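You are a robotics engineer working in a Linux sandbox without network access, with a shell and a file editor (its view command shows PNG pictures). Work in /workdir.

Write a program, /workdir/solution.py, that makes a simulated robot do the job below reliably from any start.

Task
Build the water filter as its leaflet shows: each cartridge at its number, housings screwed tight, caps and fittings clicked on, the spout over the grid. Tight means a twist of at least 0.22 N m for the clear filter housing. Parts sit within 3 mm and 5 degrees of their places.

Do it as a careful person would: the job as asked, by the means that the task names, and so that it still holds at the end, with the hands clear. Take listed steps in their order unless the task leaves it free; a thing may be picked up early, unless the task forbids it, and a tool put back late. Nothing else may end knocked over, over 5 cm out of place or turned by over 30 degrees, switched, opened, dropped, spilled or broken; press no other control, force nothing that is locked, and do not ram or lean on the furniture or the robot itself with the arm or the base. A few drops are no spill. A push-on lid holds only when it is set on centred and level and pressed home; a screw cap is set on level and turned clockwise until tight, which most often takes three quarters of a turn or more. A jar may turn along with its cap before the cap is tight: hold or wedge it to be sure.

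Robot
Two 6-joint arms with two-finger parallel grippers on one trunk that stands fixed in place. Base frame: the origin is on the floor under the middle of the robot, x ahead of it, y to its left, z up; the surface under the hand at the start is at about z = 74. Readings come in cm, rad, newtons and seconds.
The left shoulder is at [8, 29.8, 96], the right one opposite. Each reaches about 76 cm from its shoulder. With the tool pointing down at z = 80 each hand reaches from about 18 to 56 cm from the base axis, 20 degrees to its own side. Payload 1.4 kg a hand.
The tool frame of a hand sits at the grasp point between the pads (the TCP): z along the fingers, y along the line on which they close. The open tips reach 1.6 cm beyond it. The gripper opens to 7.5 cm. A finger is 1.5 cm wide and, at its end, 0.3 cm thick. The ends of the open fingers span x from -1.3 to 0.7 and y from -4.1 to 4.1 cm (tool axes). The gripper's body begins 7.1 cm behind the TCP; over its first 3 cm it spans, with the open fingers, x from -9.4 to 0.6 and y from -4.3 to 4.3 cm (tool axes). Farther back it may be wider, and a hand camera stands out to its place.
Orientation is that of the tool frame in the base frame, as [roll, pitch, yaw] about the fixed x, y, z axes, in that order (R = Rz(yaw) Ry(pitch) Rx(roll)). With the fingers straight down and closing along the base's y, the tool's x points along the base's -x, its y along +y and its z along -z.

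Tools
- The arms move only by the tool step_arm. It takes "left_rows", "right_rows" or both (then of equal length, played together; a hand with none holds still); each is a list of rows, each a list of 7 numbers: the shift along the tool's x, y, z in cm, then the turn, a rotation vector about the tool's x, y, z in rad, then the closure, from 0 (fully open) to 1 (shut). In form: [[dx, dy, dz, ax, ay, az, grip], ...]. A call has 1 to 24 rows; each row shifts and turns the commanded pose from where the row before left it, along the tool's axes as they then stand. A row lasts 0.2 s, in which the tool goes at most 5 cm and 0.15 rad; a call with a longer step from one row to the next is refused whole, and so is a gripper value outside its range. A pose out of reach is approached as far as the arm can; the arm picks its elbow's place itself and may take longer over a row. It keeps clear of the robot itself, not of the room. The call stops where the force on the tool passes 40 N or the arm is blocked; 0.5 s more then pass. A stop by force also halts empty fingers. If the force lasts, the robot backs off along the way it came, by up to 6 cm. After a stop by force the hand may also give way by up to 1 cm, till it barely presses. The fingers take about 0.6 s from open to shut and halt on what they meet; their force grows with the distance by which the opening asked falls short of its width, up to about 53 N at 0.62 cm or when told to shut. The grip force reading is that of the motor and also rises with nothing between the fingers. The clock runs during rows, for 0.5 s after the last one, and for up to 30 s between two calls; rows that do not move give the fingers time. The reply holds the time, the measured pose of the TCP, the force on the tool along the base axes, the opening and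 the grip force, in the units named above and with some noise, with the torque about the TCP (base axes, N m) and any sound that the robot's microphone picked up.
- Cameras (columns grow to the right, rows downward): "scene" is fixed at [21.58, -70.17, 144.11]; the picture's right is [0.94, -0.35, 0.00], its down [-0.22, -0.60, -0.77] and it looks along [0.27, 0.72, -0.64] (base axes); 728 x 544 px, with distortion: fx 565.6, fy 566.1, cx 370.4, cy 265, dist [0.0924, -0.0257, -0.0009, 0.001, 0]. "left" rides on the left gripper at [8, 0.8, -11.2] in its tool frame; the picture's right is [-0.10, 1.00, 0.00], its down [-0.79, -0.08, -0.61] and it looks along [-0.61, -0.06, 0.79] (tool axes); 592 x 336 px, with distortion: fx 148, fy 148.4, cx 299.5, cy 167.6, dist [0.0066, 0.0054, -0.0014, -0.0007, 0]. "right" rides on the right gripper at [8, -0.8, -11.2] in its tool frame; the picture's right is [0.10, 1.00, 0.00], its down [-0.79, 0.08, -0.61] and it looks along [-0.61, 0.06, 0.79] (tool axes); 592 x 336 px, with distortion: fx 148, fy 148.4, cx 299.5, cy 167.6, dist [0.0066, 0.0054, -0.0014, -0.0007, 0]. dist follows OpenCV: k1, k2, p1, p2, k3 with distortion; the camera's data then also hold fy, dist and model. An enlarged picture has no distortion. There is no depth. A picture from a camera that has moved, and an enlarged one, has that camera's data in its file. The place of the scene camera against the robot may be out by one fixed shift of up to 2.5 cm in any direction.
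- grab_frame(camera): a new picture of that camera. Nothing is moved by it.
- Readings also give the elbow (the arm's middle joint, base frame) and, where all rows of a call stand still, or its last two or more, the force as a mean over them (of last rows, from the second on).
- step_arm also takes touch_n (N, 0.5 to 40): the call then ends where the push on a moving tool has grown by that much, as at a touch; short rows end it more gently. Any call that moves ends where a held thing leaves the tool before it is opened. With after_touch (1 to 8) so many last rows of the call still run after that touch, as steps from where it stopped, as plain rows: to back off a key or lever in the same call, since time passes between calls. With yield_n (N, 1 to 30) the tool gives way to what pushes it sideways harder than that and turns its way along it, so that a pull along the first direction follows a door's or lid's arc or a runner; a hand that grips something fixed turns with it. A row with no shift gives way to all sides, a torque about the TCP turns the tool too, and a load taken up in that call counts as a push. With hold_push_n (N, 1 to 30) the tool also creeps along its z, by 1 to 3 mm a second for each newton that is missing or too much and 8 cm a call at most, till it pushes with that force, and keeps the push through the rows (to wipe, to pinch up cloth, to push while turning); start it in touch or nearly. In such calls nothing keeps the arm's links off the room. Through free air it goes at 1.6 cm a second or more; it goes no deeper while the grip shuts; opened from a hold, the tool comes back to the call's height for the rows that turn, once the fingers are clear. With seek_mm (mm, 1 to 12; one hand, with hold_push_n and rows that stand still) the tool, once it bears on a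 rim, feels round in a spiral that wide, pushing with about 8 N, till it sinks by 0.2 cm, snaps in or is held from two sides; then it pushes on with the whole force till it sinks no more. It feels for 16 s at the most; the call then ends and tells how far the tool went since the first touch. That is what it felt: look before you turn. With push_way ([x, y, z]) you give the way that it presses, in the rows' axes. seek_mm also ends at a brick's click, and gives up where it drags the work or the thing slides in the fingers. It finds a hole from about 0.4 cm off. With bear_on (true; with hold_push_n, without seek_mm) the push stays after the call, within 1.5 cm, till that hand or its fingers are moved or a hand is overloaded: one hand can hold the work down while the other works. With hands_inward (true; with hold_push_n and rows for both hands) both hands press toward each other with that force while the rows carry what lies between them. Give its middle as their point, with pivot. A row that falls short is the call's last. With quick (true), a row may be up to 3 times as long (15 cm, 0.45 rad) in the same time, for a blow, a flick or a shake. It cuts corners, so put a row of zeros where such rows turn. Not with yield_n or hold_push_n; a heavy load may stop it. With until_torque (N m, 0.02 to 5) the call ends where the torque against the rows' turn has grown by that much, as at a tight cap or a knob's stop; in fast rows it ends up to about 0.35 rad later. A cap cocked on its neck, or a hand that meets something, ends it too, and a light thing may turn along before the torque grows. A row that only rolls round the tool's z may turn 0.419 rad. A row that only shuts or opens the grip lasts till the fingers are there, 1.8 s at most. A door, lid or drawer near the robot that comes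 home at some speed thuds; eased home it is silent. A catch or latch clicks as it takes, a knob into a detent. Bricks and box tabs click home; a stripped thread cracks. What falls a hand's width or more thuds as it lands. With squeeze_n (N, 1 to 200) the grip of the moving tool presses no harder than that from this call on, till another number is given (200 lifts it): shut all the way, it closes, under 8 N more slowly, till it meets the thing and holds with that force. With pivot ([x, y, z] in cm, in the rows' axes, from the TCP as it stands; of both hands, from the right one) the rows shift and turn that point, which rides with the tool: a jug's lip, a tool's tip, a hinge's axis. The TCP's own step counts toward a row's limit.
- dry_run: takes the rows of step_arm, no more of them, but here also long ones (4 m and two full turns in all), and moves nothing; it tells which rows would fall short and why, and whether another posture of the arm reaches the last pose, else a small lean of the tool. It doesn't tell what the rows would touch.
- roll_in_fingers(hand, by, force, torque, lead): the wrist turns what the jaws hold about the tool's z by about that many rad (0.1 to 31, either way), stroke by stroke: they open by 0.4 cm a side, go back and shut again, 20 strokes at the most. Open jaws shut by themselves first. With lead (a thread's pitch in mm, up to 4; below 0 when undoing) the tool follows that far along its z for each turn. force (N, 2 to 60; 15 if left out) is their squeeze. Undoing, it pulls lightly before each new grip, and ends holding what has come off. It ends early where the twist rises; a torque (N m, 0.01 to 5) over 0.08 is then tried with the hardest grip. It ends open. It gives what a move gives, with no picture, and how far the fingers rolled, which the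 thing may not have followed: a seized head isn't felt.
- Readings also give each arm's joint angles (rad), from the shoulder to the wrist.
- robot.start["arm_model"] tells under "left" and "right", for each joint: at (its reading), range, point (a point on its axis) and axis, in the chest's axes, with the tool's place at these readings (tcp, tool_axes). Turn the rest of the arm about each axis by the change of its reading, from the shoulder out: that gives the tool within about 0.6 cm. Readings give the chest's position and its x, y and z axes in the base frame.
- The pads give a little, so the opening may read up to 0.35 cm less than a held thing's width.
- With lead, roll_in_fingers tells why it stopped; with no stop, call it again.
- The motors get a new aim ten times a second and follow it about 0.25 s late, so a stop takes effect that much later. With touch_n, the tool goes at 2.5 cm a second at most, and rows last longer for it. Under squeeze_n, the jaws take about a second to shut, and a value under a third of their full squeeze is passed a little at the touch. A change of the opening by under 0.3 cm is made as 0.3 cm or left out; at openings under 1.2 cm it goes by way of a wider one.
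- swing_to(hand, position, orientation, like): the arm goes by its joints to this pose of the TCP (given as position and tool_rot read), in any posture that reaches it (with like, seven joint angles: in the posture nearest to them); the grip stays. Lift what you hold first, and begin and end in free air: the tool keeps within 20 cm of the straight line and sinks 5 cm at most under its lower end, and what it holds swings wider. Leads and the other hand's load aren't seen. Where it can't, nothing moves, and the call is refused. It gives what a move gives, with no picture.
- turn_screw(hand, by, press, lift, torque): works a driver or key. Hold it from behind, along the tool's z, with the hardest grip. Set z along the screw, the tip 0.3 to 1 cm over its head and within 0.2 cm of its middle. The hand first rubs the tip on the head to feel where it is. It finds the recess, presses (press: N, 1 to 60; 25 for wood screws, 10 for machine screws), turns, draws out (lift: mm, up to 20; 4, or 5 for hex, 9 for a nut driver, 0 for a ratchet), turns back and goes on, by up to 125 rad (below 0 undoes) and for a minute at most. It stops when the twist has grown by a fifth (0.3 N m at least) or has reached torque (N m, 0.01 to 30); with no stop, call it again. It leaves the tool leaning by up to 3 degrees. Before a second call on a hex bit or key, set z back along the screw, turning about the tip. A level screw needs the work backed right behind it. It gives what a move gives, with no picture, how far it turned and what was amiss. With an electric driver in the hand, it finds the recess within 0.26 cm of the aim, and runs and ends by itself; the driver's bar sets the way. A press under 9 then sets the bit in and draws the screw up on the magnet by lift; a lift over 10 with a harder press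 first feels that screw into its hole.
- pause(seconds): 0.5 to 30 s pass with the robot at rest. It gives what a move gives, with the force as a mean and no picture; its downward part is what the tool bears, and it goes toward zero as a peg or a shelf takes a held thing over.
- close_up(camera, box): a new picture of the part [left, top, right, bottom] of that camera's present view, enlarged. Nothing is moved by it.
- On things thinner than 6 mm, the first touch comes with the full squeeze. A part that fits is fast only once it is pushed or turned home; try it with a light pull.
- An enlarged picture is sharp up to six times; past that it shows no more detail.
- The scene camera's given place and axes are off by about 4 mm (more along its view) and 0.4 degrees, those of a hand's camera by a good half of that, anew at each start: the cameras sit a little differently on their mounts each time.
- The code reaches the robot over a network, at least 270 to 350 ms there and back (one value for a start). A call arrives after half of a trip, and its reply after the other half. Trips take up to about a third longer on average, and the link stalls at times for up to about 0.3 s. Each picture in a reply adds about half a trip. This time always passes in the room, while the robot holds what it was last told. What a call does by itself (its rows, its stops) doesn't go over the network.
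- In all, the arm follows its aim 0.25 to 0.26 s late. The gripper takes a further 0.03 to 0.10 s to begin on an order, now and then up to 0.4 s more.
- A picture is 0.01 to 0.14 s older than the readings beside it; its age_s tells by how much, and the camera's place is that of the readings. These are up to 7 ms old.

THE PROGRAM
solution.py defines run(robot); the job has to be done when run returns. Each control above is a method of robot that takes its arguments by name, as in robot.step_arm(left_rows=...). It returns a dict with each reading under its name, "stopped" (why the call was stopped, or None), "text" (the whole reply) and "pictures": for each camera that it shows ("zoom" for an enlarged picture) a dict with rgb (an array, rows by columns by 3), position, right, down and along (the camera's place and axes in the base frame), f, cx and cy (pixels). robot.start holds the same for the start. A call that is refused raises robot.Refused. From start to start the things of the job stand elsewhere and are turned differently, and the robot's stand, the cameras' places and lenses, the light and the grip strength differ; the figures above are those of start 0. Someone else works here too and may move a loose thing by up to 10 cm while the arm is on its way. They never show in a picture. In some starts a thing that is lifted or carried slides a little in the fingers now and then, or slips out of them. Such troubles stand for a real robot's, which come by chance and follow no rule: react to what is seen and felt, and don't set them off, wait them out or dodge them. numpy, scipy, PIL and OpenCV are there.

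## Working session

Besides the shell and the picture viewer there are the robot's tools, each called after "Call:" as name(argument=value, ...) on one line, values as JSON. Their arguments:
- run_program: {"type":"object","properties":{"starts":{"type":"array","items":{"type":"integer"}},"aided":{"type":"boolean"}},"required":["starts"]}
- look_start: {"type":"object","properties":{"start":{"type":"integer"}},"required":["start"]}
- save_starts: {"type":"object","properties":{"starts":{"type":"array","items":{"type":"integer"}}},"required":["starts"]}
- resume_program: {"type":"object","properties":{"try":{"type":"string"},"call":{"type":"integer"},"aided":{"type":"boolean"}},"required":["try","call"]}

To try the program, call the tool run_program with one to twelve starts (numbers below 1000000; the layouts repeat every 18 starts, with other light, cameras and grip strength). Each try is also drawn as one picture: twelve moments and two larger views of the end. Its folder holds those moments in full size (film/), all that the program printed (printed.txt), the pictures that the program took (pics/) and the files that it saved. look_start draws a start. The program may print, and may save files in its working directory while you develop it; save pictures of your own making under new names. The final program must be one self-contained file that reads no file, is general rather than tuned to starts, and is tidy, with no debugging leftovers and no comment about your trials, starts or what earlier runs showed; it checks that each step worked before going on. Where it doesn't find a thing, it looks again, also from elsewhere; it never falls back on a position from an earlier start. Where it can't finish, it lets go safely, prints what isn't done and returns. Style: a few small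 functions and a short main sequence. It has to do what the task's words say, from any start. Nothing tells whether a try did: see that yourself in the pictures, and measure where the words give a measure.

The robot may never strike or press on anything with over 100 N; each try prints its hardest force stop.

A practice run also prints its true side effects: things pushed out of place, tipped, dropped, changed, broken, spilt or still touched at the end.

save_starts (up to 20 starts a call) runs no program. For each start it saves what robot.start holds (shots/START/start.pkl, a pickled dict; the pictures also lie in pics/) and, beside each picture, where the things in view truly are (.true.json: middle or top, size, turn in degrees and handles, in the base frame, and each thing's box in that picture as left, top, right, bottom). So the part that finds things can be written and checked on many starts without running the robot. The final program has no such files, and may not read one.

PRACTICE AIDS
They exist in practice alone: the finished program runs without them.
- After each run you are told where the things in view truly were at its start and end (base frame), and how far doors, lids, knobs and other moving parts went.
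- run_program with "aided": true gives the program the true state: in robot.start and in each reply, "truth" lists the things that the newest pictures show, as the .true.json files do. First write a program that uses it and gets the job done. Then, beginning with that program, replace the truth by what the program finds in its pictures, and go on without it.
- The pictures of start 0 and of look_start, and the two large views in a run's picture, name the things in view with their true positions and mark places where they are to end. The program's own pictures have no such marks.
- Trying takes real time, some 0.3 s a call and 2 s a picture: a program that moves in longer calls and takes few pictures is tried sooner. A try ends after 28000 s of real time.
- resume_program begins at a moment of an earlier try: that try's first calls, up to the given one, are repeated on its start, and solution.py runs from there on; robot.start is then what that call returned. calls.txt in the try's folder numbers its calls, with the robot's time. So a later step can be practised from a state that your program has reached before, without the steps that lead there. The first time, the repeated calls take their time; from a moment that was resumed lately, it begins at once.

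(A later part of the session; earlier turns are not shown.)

```bash
cd /workdir; cat src/k_handling.py
```

```text
# ---------------------------------------------------------------- handling

def approach(bench, part, hold):
    """Brings the open fingers round a part."""
    arm = hold.arm
    bench.use(arm)
    arm.grip(hold.width + SLACK)
    bench.move(backed(part.frame @ hold.grasp))
    if over_base(bench.base.frame, [part.frame[:3, 3]]):
        observe(bench, part, UNMOVED)
    else:
        glance(bench, part)
    arm.reach(part.frame @ hold.grasp, touch_n=18)
    say('   at', log(inv(part.frame @ hold.grasp) @ arm.tool)[:3] * 10, (arm.reply['stopped'] or '')[:70])  # dev
    if arm.miss(part.frame @ hold.grasp) > .5:
        raise Setback('the fingers did not get round it')


def grasp(arm, part, width, squeeze=200):
    arm.grip(0, min(squeeze, 30) if part.shape is RING else squeeze)
    say('   grasp', arm.opening, width)  # dev
    if not max(width - .45, width / 2) < arm.opening < width + .4:
        part.sure = False
        raise Setback('the fingers did not close on it')
    arm.part, arm.width, arm.origin = part, width, arm.tool
    arm.update_load()


def let_go(arm):
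    """Opens the fingers and backs them off."""
    arm.update_part()
    wanted = min(arm.opening + SLACK, FULL_OPENING)
    arm.part = None
    arm.grip(wanted)
    if arm.opening < wanted - .4:
        arm.line(raised(arm.tool, 1.5), .3, touch_n=12)
        arm.grip(wanted)
    arm.line(backed(arm.tool), touch_n=18)


def put_down(bench, tool):
    """Sets the load down with the tool at about this pose."""
    arm, part = bench.arm, bench.arm.part
    bench.move(raised(tool, 2.5), .8)
    arm.settle(raised(tool, -.5))
    let_go(arm)
    part.sure = False


def best_turn(bench, frames, lift):
    """Of these poses of the load, the one that is easiest for the arm."""
    arm = bench.arm
    tools = frames @ inv(arm.load)
    costs = tool_costs(arm, tools, arm.width - .4, bench.obstacles(arm.part), lift, leeway=.7)
    return frames[cheapest(costs + .2 * norm(arm.solve(tools) - arm.joints, axis=1))]


def line_up(bench, place, height, from_above=True):
    """Brings the load upright and centred to a height over a place on the base."""
    arm, part = bench.arm, bench.arm.part
    for attempt, rise in list(enumerate((2, 0, 0, 0, 0, 0)))[not from_above:]:
        tool = raised(bench.base.frame @ place, height + rise) @ inv(arm.load)
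        if arm.miss(raised(tool, (arm.tool - tool)[2, 3])) > 1.5:
            bench.move(tool, .8)
        elif arm.reach(tool, touch_n=16):
            raise Setback('it has met something')
        observe(bench, part)
        off = log(inv(raised(bench.base.frame @ place, height)) @ part.frame)
        say('   off', rise, off[:3] * 10, np.degrees(off[3:]).round(1), 'c', arm.robot.n)  # dev
        askew = max(norm(off[3:5]) / 2, abs(off[5]) * (len(part.shape.twins) == 2))
        if rise == 0 and max(norm(off[:2]) / .3, abs(off[2]) / .3, askew / .022) < .9 + attempt / 6:
            return arm.centre((bench.base.frame @ place)[:3, 3])
    raise Setback('it can\'t be lined up')


def lower(bench, place, height, within):
    """Lowers the load to a height over a place on the base; tells whether it got within so much of that."""
    arm, part = bench.arm, bench.arm.part
    arm.update_part()
    arm.settle(raised(arm.tool, (bench.base.frame @ place - part.frame)[2, 3] + height))
    observe(bench, part)
    say('   down', height, (part.frame - bench.base.frame @ place)[:3, 3] * 10, np.degrees(np.arccos(part.frame[2, 2])).round(1), arm.reply[arm.name + '_ft_force'], 'c', arm.robot.n)  # dev
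    return (part.frame - bench.base.frame @ place)[2, 3] < height + within


def set_on(bench, places, step):
    """Lines the load up over one of these places on the base and lowers it; after landing on a rim, tries beside."""
    *first, last = step.heights
    place = inv(bench.base.frame) @ best_turn(bench, bench.base.frame @ places, step.heights[0] + 2)
    for height in first:
        line_up(bench, place, height)
    for tap, shift in enumerate(pose([(0, 0, 0)] * 2 + list(lathe((.25, 0), sides=5)))):
        line_up(bench, shift @ place, last, tap == 0)
        if step.kind is RING:
            return
        entered = last < 1.5 or lower(bench, place, last - 1, .35)
        if entered and lower(bench, place, -.3, step.proud - step.drop + .3):
            return
        bench.arm.line(raised(bench.arm.tool, last + 1))
    raise Setback('it does not go in')


def carry(bench, part, step, leeway, later=()):
    """Takes a part to its seat, where it ends held; or to a station, from where it can be taken better."""
    places = raised(step.seat, step.drop) @ step.turns
    hold, station = plan_carry(bench.arms, part, bench.base.frame @ places, step.heights[0] + 2,
                               bench.obstacles(part), later, bench.table, leeway)
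    for arm in bench.arms:
        arm.snapped = False
    arm = hold.arm
    approach(bench, part, hold)
    grasp(arm, part, hold.width)
    if arm.line(raised(arm.tool, 3), touch_n=18):
        raise Setback('it did not come free')
    glance(bench, part)
    if station is not None:
        return put_down(bench, best_turn(bench, station @ part.shape.twins, 3) @ inv(arm.load))
    if step.kind is RING:
        tip = inv(arm.load) @ FINGERTIP
        places = raised(step.seat, NECK_HEIGHT + .3 - tip[2, 3] + .58 * abs(tip[2, 0])) @ step.turns
    set_on(bench, places, step)


def point_at(bench, part, spot, leeway, way=(0, 0, 0)):
    """Brings the shut fingertips over a spot on the base, their edge level and at best along a way.

    Gives the pose on the base at which the tool has them on that spot.
    """
    turns = (spin('z', circle(24))[:, None] @ spin('y', PI) @ spin('x', np.linspace(-.9, .9, 13))).reshape(-1, 4, 4)
    tools, along = pose(spot) @ turns @ inv(FINGERTIP), turns[:, :3, 0] @ way
    costs = [tool_costs(arm, bench.base.frame @ tools, 0, bench.obstacles(part), 3, leeway=leeway)
             + (arm is not bench.arm) for arm in bench.arms]
    side, index = cheapest(np.array(costs) + 3 * turns[:, 2, 2] + along / 2 - along ** 2)
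    bench.use(bench.arms[side])
    bench.arm.grip(0)
    bench.move(raised(bench.base.frame @ tools[index], 2))
    look_at_base(bench, part)
    say('   point', bench.arm.name, 'along', along[index], 'lean', np.degrees(np.arccos(-turns[index, 2, 2])))  # dev
    return tools[index]


def tamp(bench, part, step, leeway):
    """Lets a ring fall over its neck; if it already hangs on that, presses its high side down with the fingertips."""
    if bench.arm.part:
        return let_go(bench.arm)
    high = np.r_[-unit((inv(bench.base.frame) @ part.frame)[:2, 2]), 0]
    tool, arm = point_at(bench, part, step.seat[:3, 3] + 2.7 * high + 2.4 * UP, leeway, high), bench.arm
    for beyond in (0, .3):
        arm.reach(bench.base.frame @ pose(beyond * high) @ tool)
        arm.line(raised(arm.tool, -1.5), .3)
        tip = (inv(bench.base.frame @ step.seat) @ arm.tool @ FINGERTIP)[:3, 3]; say('   tamp', arm.name, 'r,z', np.array([tip @ high, tip[2]]), arm.reply[arm.name + '_ft_force'])  # dev
    arm.line(raised(arm.tool, 4))


def push_force(leeway):
    """Later attempts push harder."""
    return min(33 + 30 * leeway, 42)


def press(bench, part, step, leeway):
    """Presses on the flat top of a part on its seat with the fingertips; gives the force that was felt."""
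    tool, arm = point_at(bench, part, step.seat[:3, 3] + (part.shape.high[2] + .8) * UP, leeway), bench.arm
    arm.reach(bench.base.frame @ tool)
    arm.settle(raised(arm.tool, -1))
    say('   press at', (inv(bench.base.frame @ step.seat) @ arm.tool @ FINGERTIP)[:3, 3])  # dev
    force = arm.push(FINGERTIP, push_force(leeway))
    arm.line(raised(arm.tool, 4))
    return force


def leave_on_seat(bench, part, step):
    """Lets go of a part on its seat, if that is still held, and sees that it stays there."""
    if bench.arm.part:
        let_go(bench.arm)
        observe(bench, part, UNMOVED)
        if step.kind in SWIVELS:
            inspect_seat(bench, part, step)
        if not is_seated(bench, part, step):
            raise Setback('it does not stay on')


def swivel(bench, part, step, leeway):
    """Takes a part on its seat from above and turns it toward its proper way.

    Tells whether it has got there in a hold that suits pressing it home, which a hold for a long turn does not.
    """
    leave_on_seat(bench, part, step)
    hold, most = plan_turn(bench.arms, part, misturn(bench, part, step), bench.obstacles(part), leeway)
    arm = hold.arm
    approach(bench, part, hold)
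    grasp(arm, part, hold.width)
    for _ in range(4):
        observe(bench, part)
        angle = misturn(bench, part, step)
        say('   swivel', np.degrees(angle), 'foot', (inv(bench.base.frame @ step.seat) @ part.frame)[:3, 3] * 10, 'lean', np.degrees(np.arccos(part.frame[2, 2])), arm.reply[arm.name + '_ft_force'], arm.reply[arm.name + '_ft_torque'], 'c', arm.robot.n)  # dev
        if abs(angle) < .025:
            break
        partly, axis = abs(angle) > abs(most) + .15, pose(part.frame[:3, 3])
        turns = spin('z', np.linspace(0, most if partly else angle, 9)[1:])
        if arm.follow(arm.solve(axis @ turns @ inv(axis) @ arm.tool), .5, until_torque=.6):
            raise Setback('it does not turn')
        if partly or abs(most) > .5:
            return False
    return True


def click(bench, part, step, leeway):
    """Turns a part on its seat the right way and presses it home."""
    if len(part.shape.twins) == 1 or not bench.arm.part:
        if not any(swivel(bench, part, step, leeway) for _ in range(5)):
            raise Setback('it does not get the right way round')
    force = bench.arm.push(bench.arm.load, push_force(leeway))
    let_go(bench.arm)
    if not bench.snapped and part.shape is not SPOUT:
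        force = press(bench, part, step, leeway)
    if not (bench.snapped or (leeway > .25 and force > 30)):
        raise Setback('it has not clicked')


def screw(bench, part, step, leeway):
    """Screws a housing on, stroke by stroke, until it bears well over the twist asked for."""
    leave_on_seat(bench, part, step)
    part.frame = bench.base.frame @ raised(step.seat, .4)
    hold, angle = plan_turn(bench.arms, part, -2.6, bench.obstacles(part), leeway)
    arm, turns = hold.arm, spin('z', np.linspace(0, angle, 13)) @ hold.grasp
    bench.use(arm)
    arm.grip(hold.width + SLACK)
    bench.move(backed(part.frame @ hold.grasp))
    for stroke in range(int(28 / -angle) + 2):
        if stroke % 3 == 0:
            look_at_base(bench, part)
        if arm.miss(part.frame @ hold.grasp) > .3:
            arm.reach(part.frame @ hold.grasp, touch_n=18)
        grasp(arm, part, hold.width, 25)
        reached = 0
        for _ in range(3):
            path = arm.solve(part.frame @ turns[reached + 1:])
            stopped = arm.follow(path, until_torque=.3, squeeze_n=25, **arm.bearing(5))
            torque = arm.twist(part.frame, .09) if stopped else 0
            say('   turned', (stopped or '')[:30], torque, arm.reply[arm.name + '_ft_force'], 'c', arm.robot.n)  # dev
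            if torque > .4:
                return let_go(arm)
            reached = np.argmin([arm.miss(tool) for tool in part.frame @ turns])
            if reached > 8:
                break
        arm.part = None
        arm.grip(hold.width + SLACK)
        arm.follow(arm.solve(part.frame @ turns[reached::-1]), 1.2)
    raise Setback('it does not get tight')
```

```bash
cd /workdir; du -sh runs/* | sort -k2 | awk '{printf "%s %s; ", $1, $2}'; echo; cat src/i_job.py src/h_planning.py; cat dev/build.py; cat dev/xlib.py | head -120
```

```text
12M runs/002_start0; 6.8M runs/003_start0; 86M runs/004_start0; 81M runs/004_start1; 85M runs/004_start4; 82M runs/005_start0; 71M runs/005_start1; 41M runs/006_start1; 41M runs/006_start10; 5.7M runs/007_start0; 5.9M runs/007_start15; 24M runs/008_start0; 24M runs/008_start15; 27M runs/009_start0; 25M runs/009_start1; 26M runs/009_start2; 14M runs/009_start3; 27M runs/009_start4; 26M runs/009_start5; 26M runs/009_start6; 26M runs/009_start7; 26M runs/009_start8; 26M runs/010_start10; 26M runs/010_start11; 26M runs/010_start12; 26M runs/010_start13; 26M runs/010_start14; 27M runs/010_start15; 26M runs/010_start16; 26M runs/010_start17; 27M runs/010_start3; 25M runs/010_start9; 15M runs/011_start17; 97M runs/012_start17; 5.8M runs/013_start17; 4.9M runs/014_start17; 4.9M runs/015_start17; 5.8M runs/016_start17; 44M runs/017_start17; 329M runs/018_start17; 11M runs/019_start17; 144M runs/020_start17; 14M runs/021_start17; 61M runs/022_start17; 74M runs/023_start17; 13M runs/024_start17; 17M runs/025_start17; 367M runs/026_start0; 616M runs/026_start17; 514M runs/026_start2; 156M runs/026_start5; 2.4G runs/027_start0; 2.1G runs/027_start17; 120M runs/027_start2; 3.5G runs/027_start5; 5.2M runs/028_start0; 13M runs/029_start0; 916M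 runs/030_start1; 1.3G runs/030_start15; 135M runs/030_start3; 1.4G runs/030_start4; 36M runs/030_start6; 346M runs/030_start9; 6.2M runs/031_start0; 90M runs/033_start0; 103M runs/033_start7; 84M runs/033_start9; 80M runs/034_start21; 344M runs/034_start28; 85M runs/034_start34; 307M runs/035_start38; 337M runs/035_start51; 96M runs/035_start52; 263M runs/036_start18; 311M runs/036_start19; 324M runs/036_start70; 3.5G runs/037_start22; 3.4G runs/037_start23; 3.5G runs/037_start39; 3.7G runs/038_start27; 3.3G runs/038_start29; 4.2G runs/038_start30; 3.2G runs/039_start24; 3.8G runs/039_start25; 3.7G runs/039_start26; 3.5G runs/040_start31; 3.7G runs/040_start32; 4.1G runs/040_start35; 153M runs/041_start100; 158M runs/041_start101; 139M runs/041_start102; 278M runs/041_start103; 161M runs/041_start104; 162M runs/041_start105; 
# ---------------------------------------------------------------- the job

def round_pinches(*levels, turns=(0,)):
    return [(pose(height * UP, turn * UP), width, cost) for height, width, cost in levels for turn in turns]


PINCHES = {  # a frame between the pads, whose y is the line on which they close; the width; a cost
    RING: [(pose((0, 2.7, .3 + RING_DIP), turn * UP), .5, 0) for turn in (0, PI)],
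    **{kind: round_pinches((8.2, 3.8, 0), (6.5, 3.8, .3)) for kind in CARTRIDGES},
    CAP: round_pinches((.85, 3, 0)),
    HOUSING: round_pinches((9.8, 5.76, 0), (7.8, 5.6, .5), (5.8, 5.6, 1)),
    DISH: [(pose((0, y, 1.1), PI / 2 * UP), 5.55, abs(y) / 4) for y in (-2, 0, 2)]
    + [(pose((0, y, 1.1)), .22, 1.5) for y in (-4.14, 4.14)],
    GRID: [(pose((0, y, 1.9), PI / 2 * UP), 4.7, abs(y) / 4) for y in (-2, 0, 2)],
    KNOB: round_pinches((1.4, 3, 0)),
    ELBOW: [(pose((0, -.62, 2.12), (turn + off) * UP), 3.44, .3) for turn in (0, PI) for off in (-.2, 0, .2)]
    + [(pose(1.52 * UP, (turn, 0, 0)), 3.05, .5) for turn in (PI / 2, -PI / 2)]
    + round_pinches((1.9, 2.2, 0), turns=(PI / 2, -PI / 2)) + round_pinches((.8, 2.2, .5), turns=circle(12)),
    SPOUT: round_pinches((4.7, .96, 0), (1.8, 3.34, 2), (7.5, .96, 1.8), turns=circle(24))}
SWIVELS = {ELBOW: range(-165, 180, 15), SPOUT: range(-165, 50, 15)}  # the turns, in degrees, in which these go on
SURROUNDINGS = Shape(*(Solid('black', block(length, width, -BASE_HEIGHT, top, at)) for length, width, top, at in (
    (70, 20, 16, (0, 59, 0)), (34, 18, -.5, (-3, -52.5, 0)), (20, 18, 16, (25, -52.5, 0)),
    (70, 10, 12, (0, -66.5, 0)))))
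FRONT_EDGE = -21.5  # how far before the base's middle the table surely reaches
STOCK = [LEAFLET, CARTRIDGES[2], RING_RACK, SPOUT_RACK, *[CAP] * 3, *[HOUSING] * 3, CARTRIDGES[1], CARTRIDGES[0],
         GRID, DISH, KNOB, SPOUT, ELBOW, *[RING] * 3]  # all loose things, those that are easily found first


class Step:
    """A step of the leaflet: a part and its seat on the base.

    heights: where it is lined up on its way down; drop: how far over the seat it is let go; fastening: 'tamp',
    'click', 'screw' or None; proud, within: how high it may seem to stand before and after it is made fast.
    """

    def __init__(self, kind, at, heights, drop=0., fastening=None, proud=.3, within=.3):
        self.kind, self.seat, self.heights, self.drop = kind, pose(at), heights, drop
        self.fastening, self.proud, self.within = fastening, proud, within
        self.turns = spin('z', np.radians(SWIVELS[kind])) if kind in SWIVELS else kind.twins


STEPS = [*[Step(RING, neck, [0], 1.8, 'tamp', 2.15) for neck in NECKS],
         *[Step(kind, neck, [3.4]) for kind, neck in zip(CARTRIDGES, NECKS)],
         *[Step(CAP, (x, y, 9.6), [1.15], 0, 'click', .4, .2) for x, y, _ in NECKS],
         *[Step(HOUSING, (x, y, .57), [10.2, .7], .8, 'screw', 1.35, .45) for x, y, _ in NECKS],
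         Step(DISH, DISH_FRAME, [.8], proud=.3, within=.25), Step(GRID, (*DISH_FRAME[:2], .4), [1.3], .3, proud=.75),
         *[Step(kind, stub, [1.6], .2, 'click', .9, .25)
           for kind, stub in ((ELBOW, ELBOW_STUB), (KNOB, KNOB_STUB), (SPOUT, SPOUT_STUB))]]


def stations(kind, table, bodies):
    """Some free places on the table where a thing may be set down to be taken anew; table is the base's first pose."""
    spots = table @ pose([(x, y, -BASE_HEIGHT) for x in range(-20, 12, 3) for y in range(-36, 37, 3)])
    spots = spots[gaps(spots[:, None, :3, 3] + 4 * UP, 0, bodies) > 2.9]
    frames = spots[:, None, None] @ spin('z', circle(12))[:, None] @ kind.rests[:{RING: 1, SPOUT: 2}.get(kind)]
    frames = RANDOM.permutation(frames.reshape(-1, 4, 4))[:1500]
    points = apply(frames, kind.skin)
    free = (gaps(points, 0, bodies, -np.inf) > 2) & (apply(inv(table), points)[..., 0].min(1) > FRONT_EDGE)
    return list(frames[free][:80])
# ---------------------------------------------------------------- keeping clear

def gripper_balls():
    """Balls that fill the gripper: centre, radius with a margin, and the side of the finger that each rides on."""
    balls = [(x, y, -8.6, 1.5, 0) for x in (-7.9, -5.6, -3.2, -.9) for y in (-3.1, -1, 1, 3.1)]
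    balls += [(-4.4, 0, -12, 3.2, 0), (-4.4, 0, -15.5, 4, 0), (-4.4, 0, -19.5, 4.5, 0),
              (1.5, 0, -13, 1.4, 0), (5, 0, -13, 1.4, 0), (8.6, .5, -12, 2, 0), (8.6, -.5, -12, 2, 0)]
    for z in (1.4, .7, -.1, -1, -2, -3.1, -4.3, -5.6):
        back, thick = (np.interp(-z, -FINGER_SECTIONS[:, 0], FINGER_SECTIONS[:, i]) for i in (1, 2))
        balls += [(x, side * thick / 2, z, thick / 2, side) for side in (-1, 1)
                  for x in np.linspace(back + thick / 2, .63 - thick / 2, 3 if z > -.5 else 5)]
    balls = np.array(balls)
    return balls[:, :3], balls[:, 3] + .03 * norm(balls[:, :3] - (0, 0, 1.4), axis=1), balls[:, 4]


BALLS, BALL_RADII, BALL_SIDES = gripper_balls()
WRIST_BALLS = [(0, 0, 0), (7.4, 0, 4), (7.4, 0, 7)]  # in the frame of the fourth link, whose motor stands out far
SLACK = 1.3  # by how much the fingers open wider than the thing between them
RING_DIP = .45  # how much deeper the fingers go round a ring, so that their tips may rest on what it lies on


def gaps(points, radii, bodies, floor=TABLE):
    """For each set of balls, its distance from the table and the bodies, up to 3 cm."""
    flat, radii = points.reshape(-1, 3), np.broadcast_to(radii, points.shape[:-1]).ravel()
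    gap = np.minimum(flat[:, 2] - floor - radii, 3)
    for body in bodies:
        corners = apply(body.frame, body.shape.skin)
        near = np.flatnonzero(flat[:, 2] - radii < corners[:, 2].max() + 3.5)
        near = near[norm(flat[near] - body.middle, axis=1) - radii[near] < body.shape.radius + 3]
        gap[near] = np.minimum(gap[near], body.shape.distance(apply(inv(body.frame), flat[near])) - radii[near])
    return gap.reshape(points.shape[:-1]).min(-1)


def clearance(tools, openings, bodies, floor=TABLE):
    """The gripper's distance from the table and the bodies at these poses."""
    balls = BALLS + np.multiply.outer(np.multiply.outer(openings, BALL_SIDES / 2), (0, 1, 0))
    return gaps(apply(tools, balls), BALL_RADII, bodies, floor)


def freedom(arm, tools, openings, bodies):
    """The clearance, counting the wrist too, and the trunk, which the arm keeps off by its own readings."""
    joints = arm.solve(tools)
    wrist = apply(pose(arm.shift) @ links(arm.side, joints)[3], WRIST_BALLS)
    return np.min([clearance(tools, openings, bodies), gaps(wrist, 3.3, bodies),
                   clearance(forward(arm.side, joints - arm.offsets), openings, [TRUNK], -np.inf)], 0)


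def backed(tools, distance=4):
    """The poses from which the open fingers come to these: up and back."""
    return pose(distance * unit(UP - tools[..., :3, 2])) @ tools


def route(arm, tool, back, rise):
    """A path in joint angles to a pose: back along the fingers, up, over and down."""
    ends, low = np.array([arm.tool @ pose(-back * UP), tool]), LOW + arm.offsets + .06
    tops = arm.solve(raised(ends, ends[:, 2, 3].max() + rise - ends[:, 2, 3]))
    tops += np.outer(np.maximum(low[2] - tops[:, 2], 0), (0, -.5, 1, -.5, 0, 0))
    corners = [arm.joints, arm.solve(ends[0]), *np.clip(tops, low, HIGH + arm.offsets - .06), arm.solve(tool)]
    return np.vstack([np.linspace(a, b, 13)[1:] for a, b in zip(corners, corners[1:])])


def shortfall(arm, path, bodies):
    """By how much the hand and its load come too near to the bodies on a path; near its ends they may come nearer."""
    tools = arm.place(path)
    gap = freedom(arm, tools, arm.opening, bodies)
    if arm.part:
        gap = np.minimum(gap, gaps(apply(tools @ arm.load, arm.part.shape.skin), .3, bodies))
    needed = np.min([gap[end] + .15 * norm((tools - tools[end])[:, :3, 3], axis=1) for end in (0, -1)], 0)
    return max((np.minimum(needed - .3, 2.5) - gap).max(), 0)


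def travel(arm, tool, bodies, speed=1.):
    """Moves to a pose by the lowest route that is clear of the bodies, or else by the clearest."""
    options = []
    for back, rise in product([0] if arm.part else [0, 3, 6], (0, 3, 6, 10, 14, 19, 25)):
        path = route(arm, tool, back, rise)
        options.append((shortfall(arm, path, bodies), path))
        if options[-1][0] == 0:
            break
    path = min(options, key=lambda option: option[0])[1]
    say('   tight route', len(options), np.array([min(o[0] for o in options[:7]), min(o[0] for o in options)]), 'c', arm.robot.n) if options[min(len(options), 7) - 1][0] > 0 else 0  # dev
    path[:-1] = ndimage.uniform_filter1d(path, 3, 0, mode='nearest')[:-1]
    if arm.follow(path, speed) or arm.miss(tool) > 3:
        raise Setback('the arm did not get there')


def viewpoints(arm, point, radius, bodies, count):
    """Tool poses from which the camera has a free, close view of a ball round a point, from ways far apart."""
    ways = unit(RANDOM.normal(size=(3000, 3)) * (1, 1, .3) + 1.2 * UP)
    eyes = point + ways * RANDOM.uniform(21, 32, (len(ways), 1))
    turns = np.cross(UP, -ways)
    turns = unit(turns) * np.arccos(-ways[:, 2:])
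    cameras = pose(eyes, turns) @ spin('z', RANDOM.uniform(-PI, PI, len(ways))) @ spin('x', -.45)
    tools = cameras @ inv(arm.mount)
    clear = norm(tools[:, :3, 3] - point, axis=1) > radius + 5
    good = np.flatnonzero((arm.room(arm.solve(tools)) > .1) & (ways[:, 2] > .55) & clear)
    good = good[freedom(arm, tools[good], FULL_OPENING, bodies) > 2.5]
    hidden = np.any([body.hides(eyes[good], point + 1.5 * UP, .5) for body in bodies], 0)
    chosen, last = [], arm.joints
    while len(chosen) < count and len(good):
        apart = np.min([np.ones(len(good))] + [norm(ways[good] - ways[i], axis=1) for i in chosen], 0)
        cost = .5 * norm(arm.solve(tools[good]) - last, axis=1) + 3 * hidden + norm(eyes[good] - point, axis=1) / 20
        chosen.append(good[(cost - 4 * np.minimum(apart, .7)).argmin()])
        last = arm.solve(tools[chosen[-1]])
    return tools[chosen]


# ---------------------------------------------------------------- choosing grasps

def tool_costs(arm, tools, widths, bodies, lift, among=True, leeway=0.):
    """How awkward these tool poses are for taking or leaving a thing; infinite where they can't be used.

    among: which of them to rate; leeway: how much of the margins round the gripper may be used up.
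    """
    costs = np.full(tools.shape[:-2], np.inf)
    index = np.flatnonzero(np.broadcast_to(among, costs.shape))
    tools, widths = tools.reshape(-1, 4, 4)[index], np.broadcast_to(widths, costs.shape).flat[index]
    openings = np.minimum(widths + SLACK, FULL_OPENING)
    joints, stops = arm.solve(tools), (tools, backed(tools), raised(tools, lift))
    room = np.min([arm.room(arm.solve(stop)) for stop in stops], 0)
    gap = np.where(room > .04 - leeway / 10, 3., -9.)
    gap[gap > 0] = clearance(tools[gap > 0], openings[gap > 0], [])
    for stop, opening in zip((*stops, tools), (openings, openings, openings, widths)):
        open_yet = gap > -leeway
        if open_yet.any():
            gap[open_yet] = np.minimum(gap[open_yet], freedom(arm, stop[open_yet], opening[open_yet], bodies))
    awkward = (3 * np.maximum(1 - gap / .7, 0) ** 2 + 3 * np.maximum(1 - room / .35, 0) ** 2
               + (1 + tools[:, 2, 2]) + abs(tools[:, 2, 1]) + abs(joints[:, 5]) / 5
               + norm(tools[:, :2, 3] - (6, 30 * arm.side), axis=1) / 30 + 5 * np.maximum(1 - joints[:, 2], 0)
               + sum(1.5 * (norm((tools - tool)[:, :3, :3], axis=(1, 2)) < .4) for tool in arm.mishaps))
    costs.flat[index] = np.where(gap > -leeway, awkward, np.inf)
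    return costs


@cache
class Grasps:
    """The ways to hold a kind of thing: the tool's pose in its frame, the width held and a cost."""

    def __init__(self, kind):
        tilts = np.radians(np.arange(-133, 134, 7))
        rows = [(pinch @ spin('y', PI + tilt) @ pose(-depth * UP), width, cost + .3 * depth)
                for pinch, width, cost in PINCHES[kind] for tilt in tilts for depth in (1.1, .4)[:1 + (width > .6)]]
        frames, widths, costs = map(np.array, zip(*rows))
        self.kind, self.itself = kind, [Body(kind, pose())]
        palm = gaps(apply(frames, BALLS[BALL_SIDES == 0]), BALL_RADII[BALL_SIDES == 0], self.itself, -np.inf)
        fits = (clearance(frames, widths + 1, self.itself, -np.inf) > .2) & (palm > 1)
        self.frames, self.widths, self.costs = frames[fits], widths[fits], costs[fits]

    def rate(self, arms, frames, bodies, lift, among=(True, True), leeway=0.):
        """The costs of the grasps on the thing at these poses, by arm, pose and grasp."""
        tools = frames[:, None] @ self.frames
        costs = np.array([tool_costs(arm, tools, self.widths, bodies, lift, only, leeway)
                          for arm, only in zip(arms, among)])
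        at, index = np.nonzero(np.isfinite(costs).any(0))
        for way in (2, 4):
            coming = inv(frames)[at] @ backed(tools[at, index], way)
            snags = clearance(coming, self.widths[index] + SLACK, self.itself, -np.inf) < .1
            costs[:, at[snags], index[snags]] = np.inf
        return costs


class Hold:
    """How a thing is to be held: by which arm, with the tool at which pose in its frame, and across what width."""

    def __init__(self, arm, grasps, turn, index):
        self.arm, self.width = arm, grasps.widths[index]
        self.grasp = raised(grasps.kind.twins[turn] @ grasps.frames[index], -RING_DIP * (grasps.kind is RING))


def cheapest(costs):
    if not np.isfinite(costs.min()):
        raise Setback('there is no way to hold it')
    return np.unravel_index(costs.argmin(), costs.shape)


def plan_turn(arms, part, angle, bodies, leeway):
    """A hold from above on an upright part, and how much of a turn about its axis can be made in that hold."""
    grasps, costs = Grasps(part.shape), [np.zeros(2)]
    angles = np.linspace(0, angle, int(abs(angle) / .26) + 2)
    for frame in part.frame @ spin('z', angles):
        costs.append(grasps.rate(arms, frame @ part.shape.twins, bodies, 0, np.isfinite(costs[-1]), leeway))
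    costs = np.maximum.accumulate(costs[1:])[1:] + grasps.costs + 4 * (1 + grasps.frames[:, 2, 2])
    length, arm, turn, index = cheapest((costs.T + 2 * len(costs) / np.arange(1, len(angles))).T)
    say('  turn', arms[arm].name, np.degrees(angles[length + 1]), 'of', np.degrees(angle), 'cost', costs[length, arm, turn, index], 'lean', np.degrees(np.arccos(-grasps.frames[index][2, 2])), grasps.frames[index][2, 3])  # dev
    return Hold(arms[arm], grasps, turn, index), angles[length + 1]


def taking_costs(arms, part, bodies, leeway=0.):
    """The costs of the grasps on a loose part, by arm, turn and grasp; one that seems sunk is set on the table."""
    grasps, sunk = Grasps(part.shape), TABLE - apply(part.frame, part.shape.points)[:, 2].min()
    frames = raised(part.frame, sunk * (sunk > -.6)) @ part.shape.twins
    return grasps.rate(arms, frames, bodies, 3, leeway=leeway) + grasps.costs


def plan_carry(arms, part, goals, lift, bodies, later, table, leeway):
    """The first hold of the cheapest way to take a part to one of its goals, and the station to leave it at, if any.

    With bodies that come later, it has to wait at a station that is clear of those.
    """
    grasps, twins = Grasps(part.shape), part.shape.twins
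    taking, bodies = taking_costs(arms, part, bodies, leeway), [*bodies, *later]
    first, last = taking.min(1), grasps.rate(arms, goals, bodies, lift, leeway=leeway).min(1)
    direct = last[None] + (np.inf if later else 0)
    ends, totals, rated = [None], first + direct, []
    for among, enough in ((np.isfinite(first) | np.isfinite(last), 9), ((True, True), 21)):
        if totals.min() < enough:
            break
        ends += stations(part.shape, table, bodies)
        rated += [grasps.rate(arms, frame @ twins, bodies, 3, among).min(1) for frame in ends[len(totals):]]
        costs, onward = np.array(rated), np.full(len(rated), np.inf)
        for _ in range(3):
            holding = np.minimum(last, (costs + onward[:, None, None]).min(0)) + grasps.costs
            onward = 2 + (costs + holding).min((1, 2))
        totals = first + np.vstack([direct, costs + onward[:, None, None]])
    end, arm, index = cheapest(totals)
    say('  plan', arms[arm].name, totals.min(), first[arm, index], 'station' if end else '', 'lean', *(np.degrees(np.arccos(np.clip(-(f @ grasps.frames[index])[2, 2], -1, 1))).round() for f in (part.frame, ends[end] if end else goals[0])), 'w', grasps.widths[index])  # dev
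    return Hold(arms[arm], grasps, taking[arm, :, index].argmin(), index), ends[end]
import glob,sys
def build(extra=None,path='/workdir/dev/sol.py',harness=True):
    t='\n\n'.join(open(f).read().strip('\n')+'\n' for f in sorted(glob.glob('/workdir/src/?_*.py')))
    if not harness:
        import re;t=re.sub(r'(?m)^.*# dev\n','',t).replace('# final: ','')
    if harness: t+='\n\n'+open('/workdir/dev/harness.py').read()
    if extra: t+='\n\n'+open(extra).read()
    import os
    open(path+str(os.getpid()),'w').write(t);os.replace(path+str(os.getpid()),path)
if __name__=='__main__':
    build()
    if len(sys.argv)>1: build(None if sys.argv[1]=='final' else sys.argv[1],'/workdir/solution.py',sys.argv[1]!='final')
def see(bench,arm,part):
    part.frame=arm.tool@arm.load.frame;b,f=observe(bench,arm,part,doubt(inv(arm.load.frame),.2,.04));arm.load.frame=inv(arm.tool)@f.frame
def fetch(bench,kind,at,hov,sq,depths=(1.1,.4)):
    b=bench.base.frame;done=bench.__dict__.setdefault('done',[])
    part=[x for x in bench.things if x.shape is kind and x not in done][0];done.append(part)
    say('==',kind.name,bench.arms[0].robot.n);inspect(bench,part)
    c=plan(bench.arms,Grasps(kind,PINCHES[kind],depths),part.frame,b@pose((*at[:2],at[2]+(hov if kind is RING else 0))),hov+1,bench.bodies(part),lambda:[]);arm=c.arm
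    say('  arm',arm.name,'grasp',log(c.grasp),'lean',np.degrees(np.arccos(-c.grasp[2,2])))
    pick(bench,part,c,sq);state(arm)
    return part,c,arm,hover(bench,arm,part,pose(at),hov)
def finish(bench,part,c,arm,end):
    release(arm,c.width);state(arm);part.frame=end;b,f=observe(bench,arm,part,doubt(np.eye(4),.25,.04));part.frame=bench.base.frame@inv(b)@f.frame
    save(f'state{arm.robot.n}.pkl',(bench,arm.robot.n))
```

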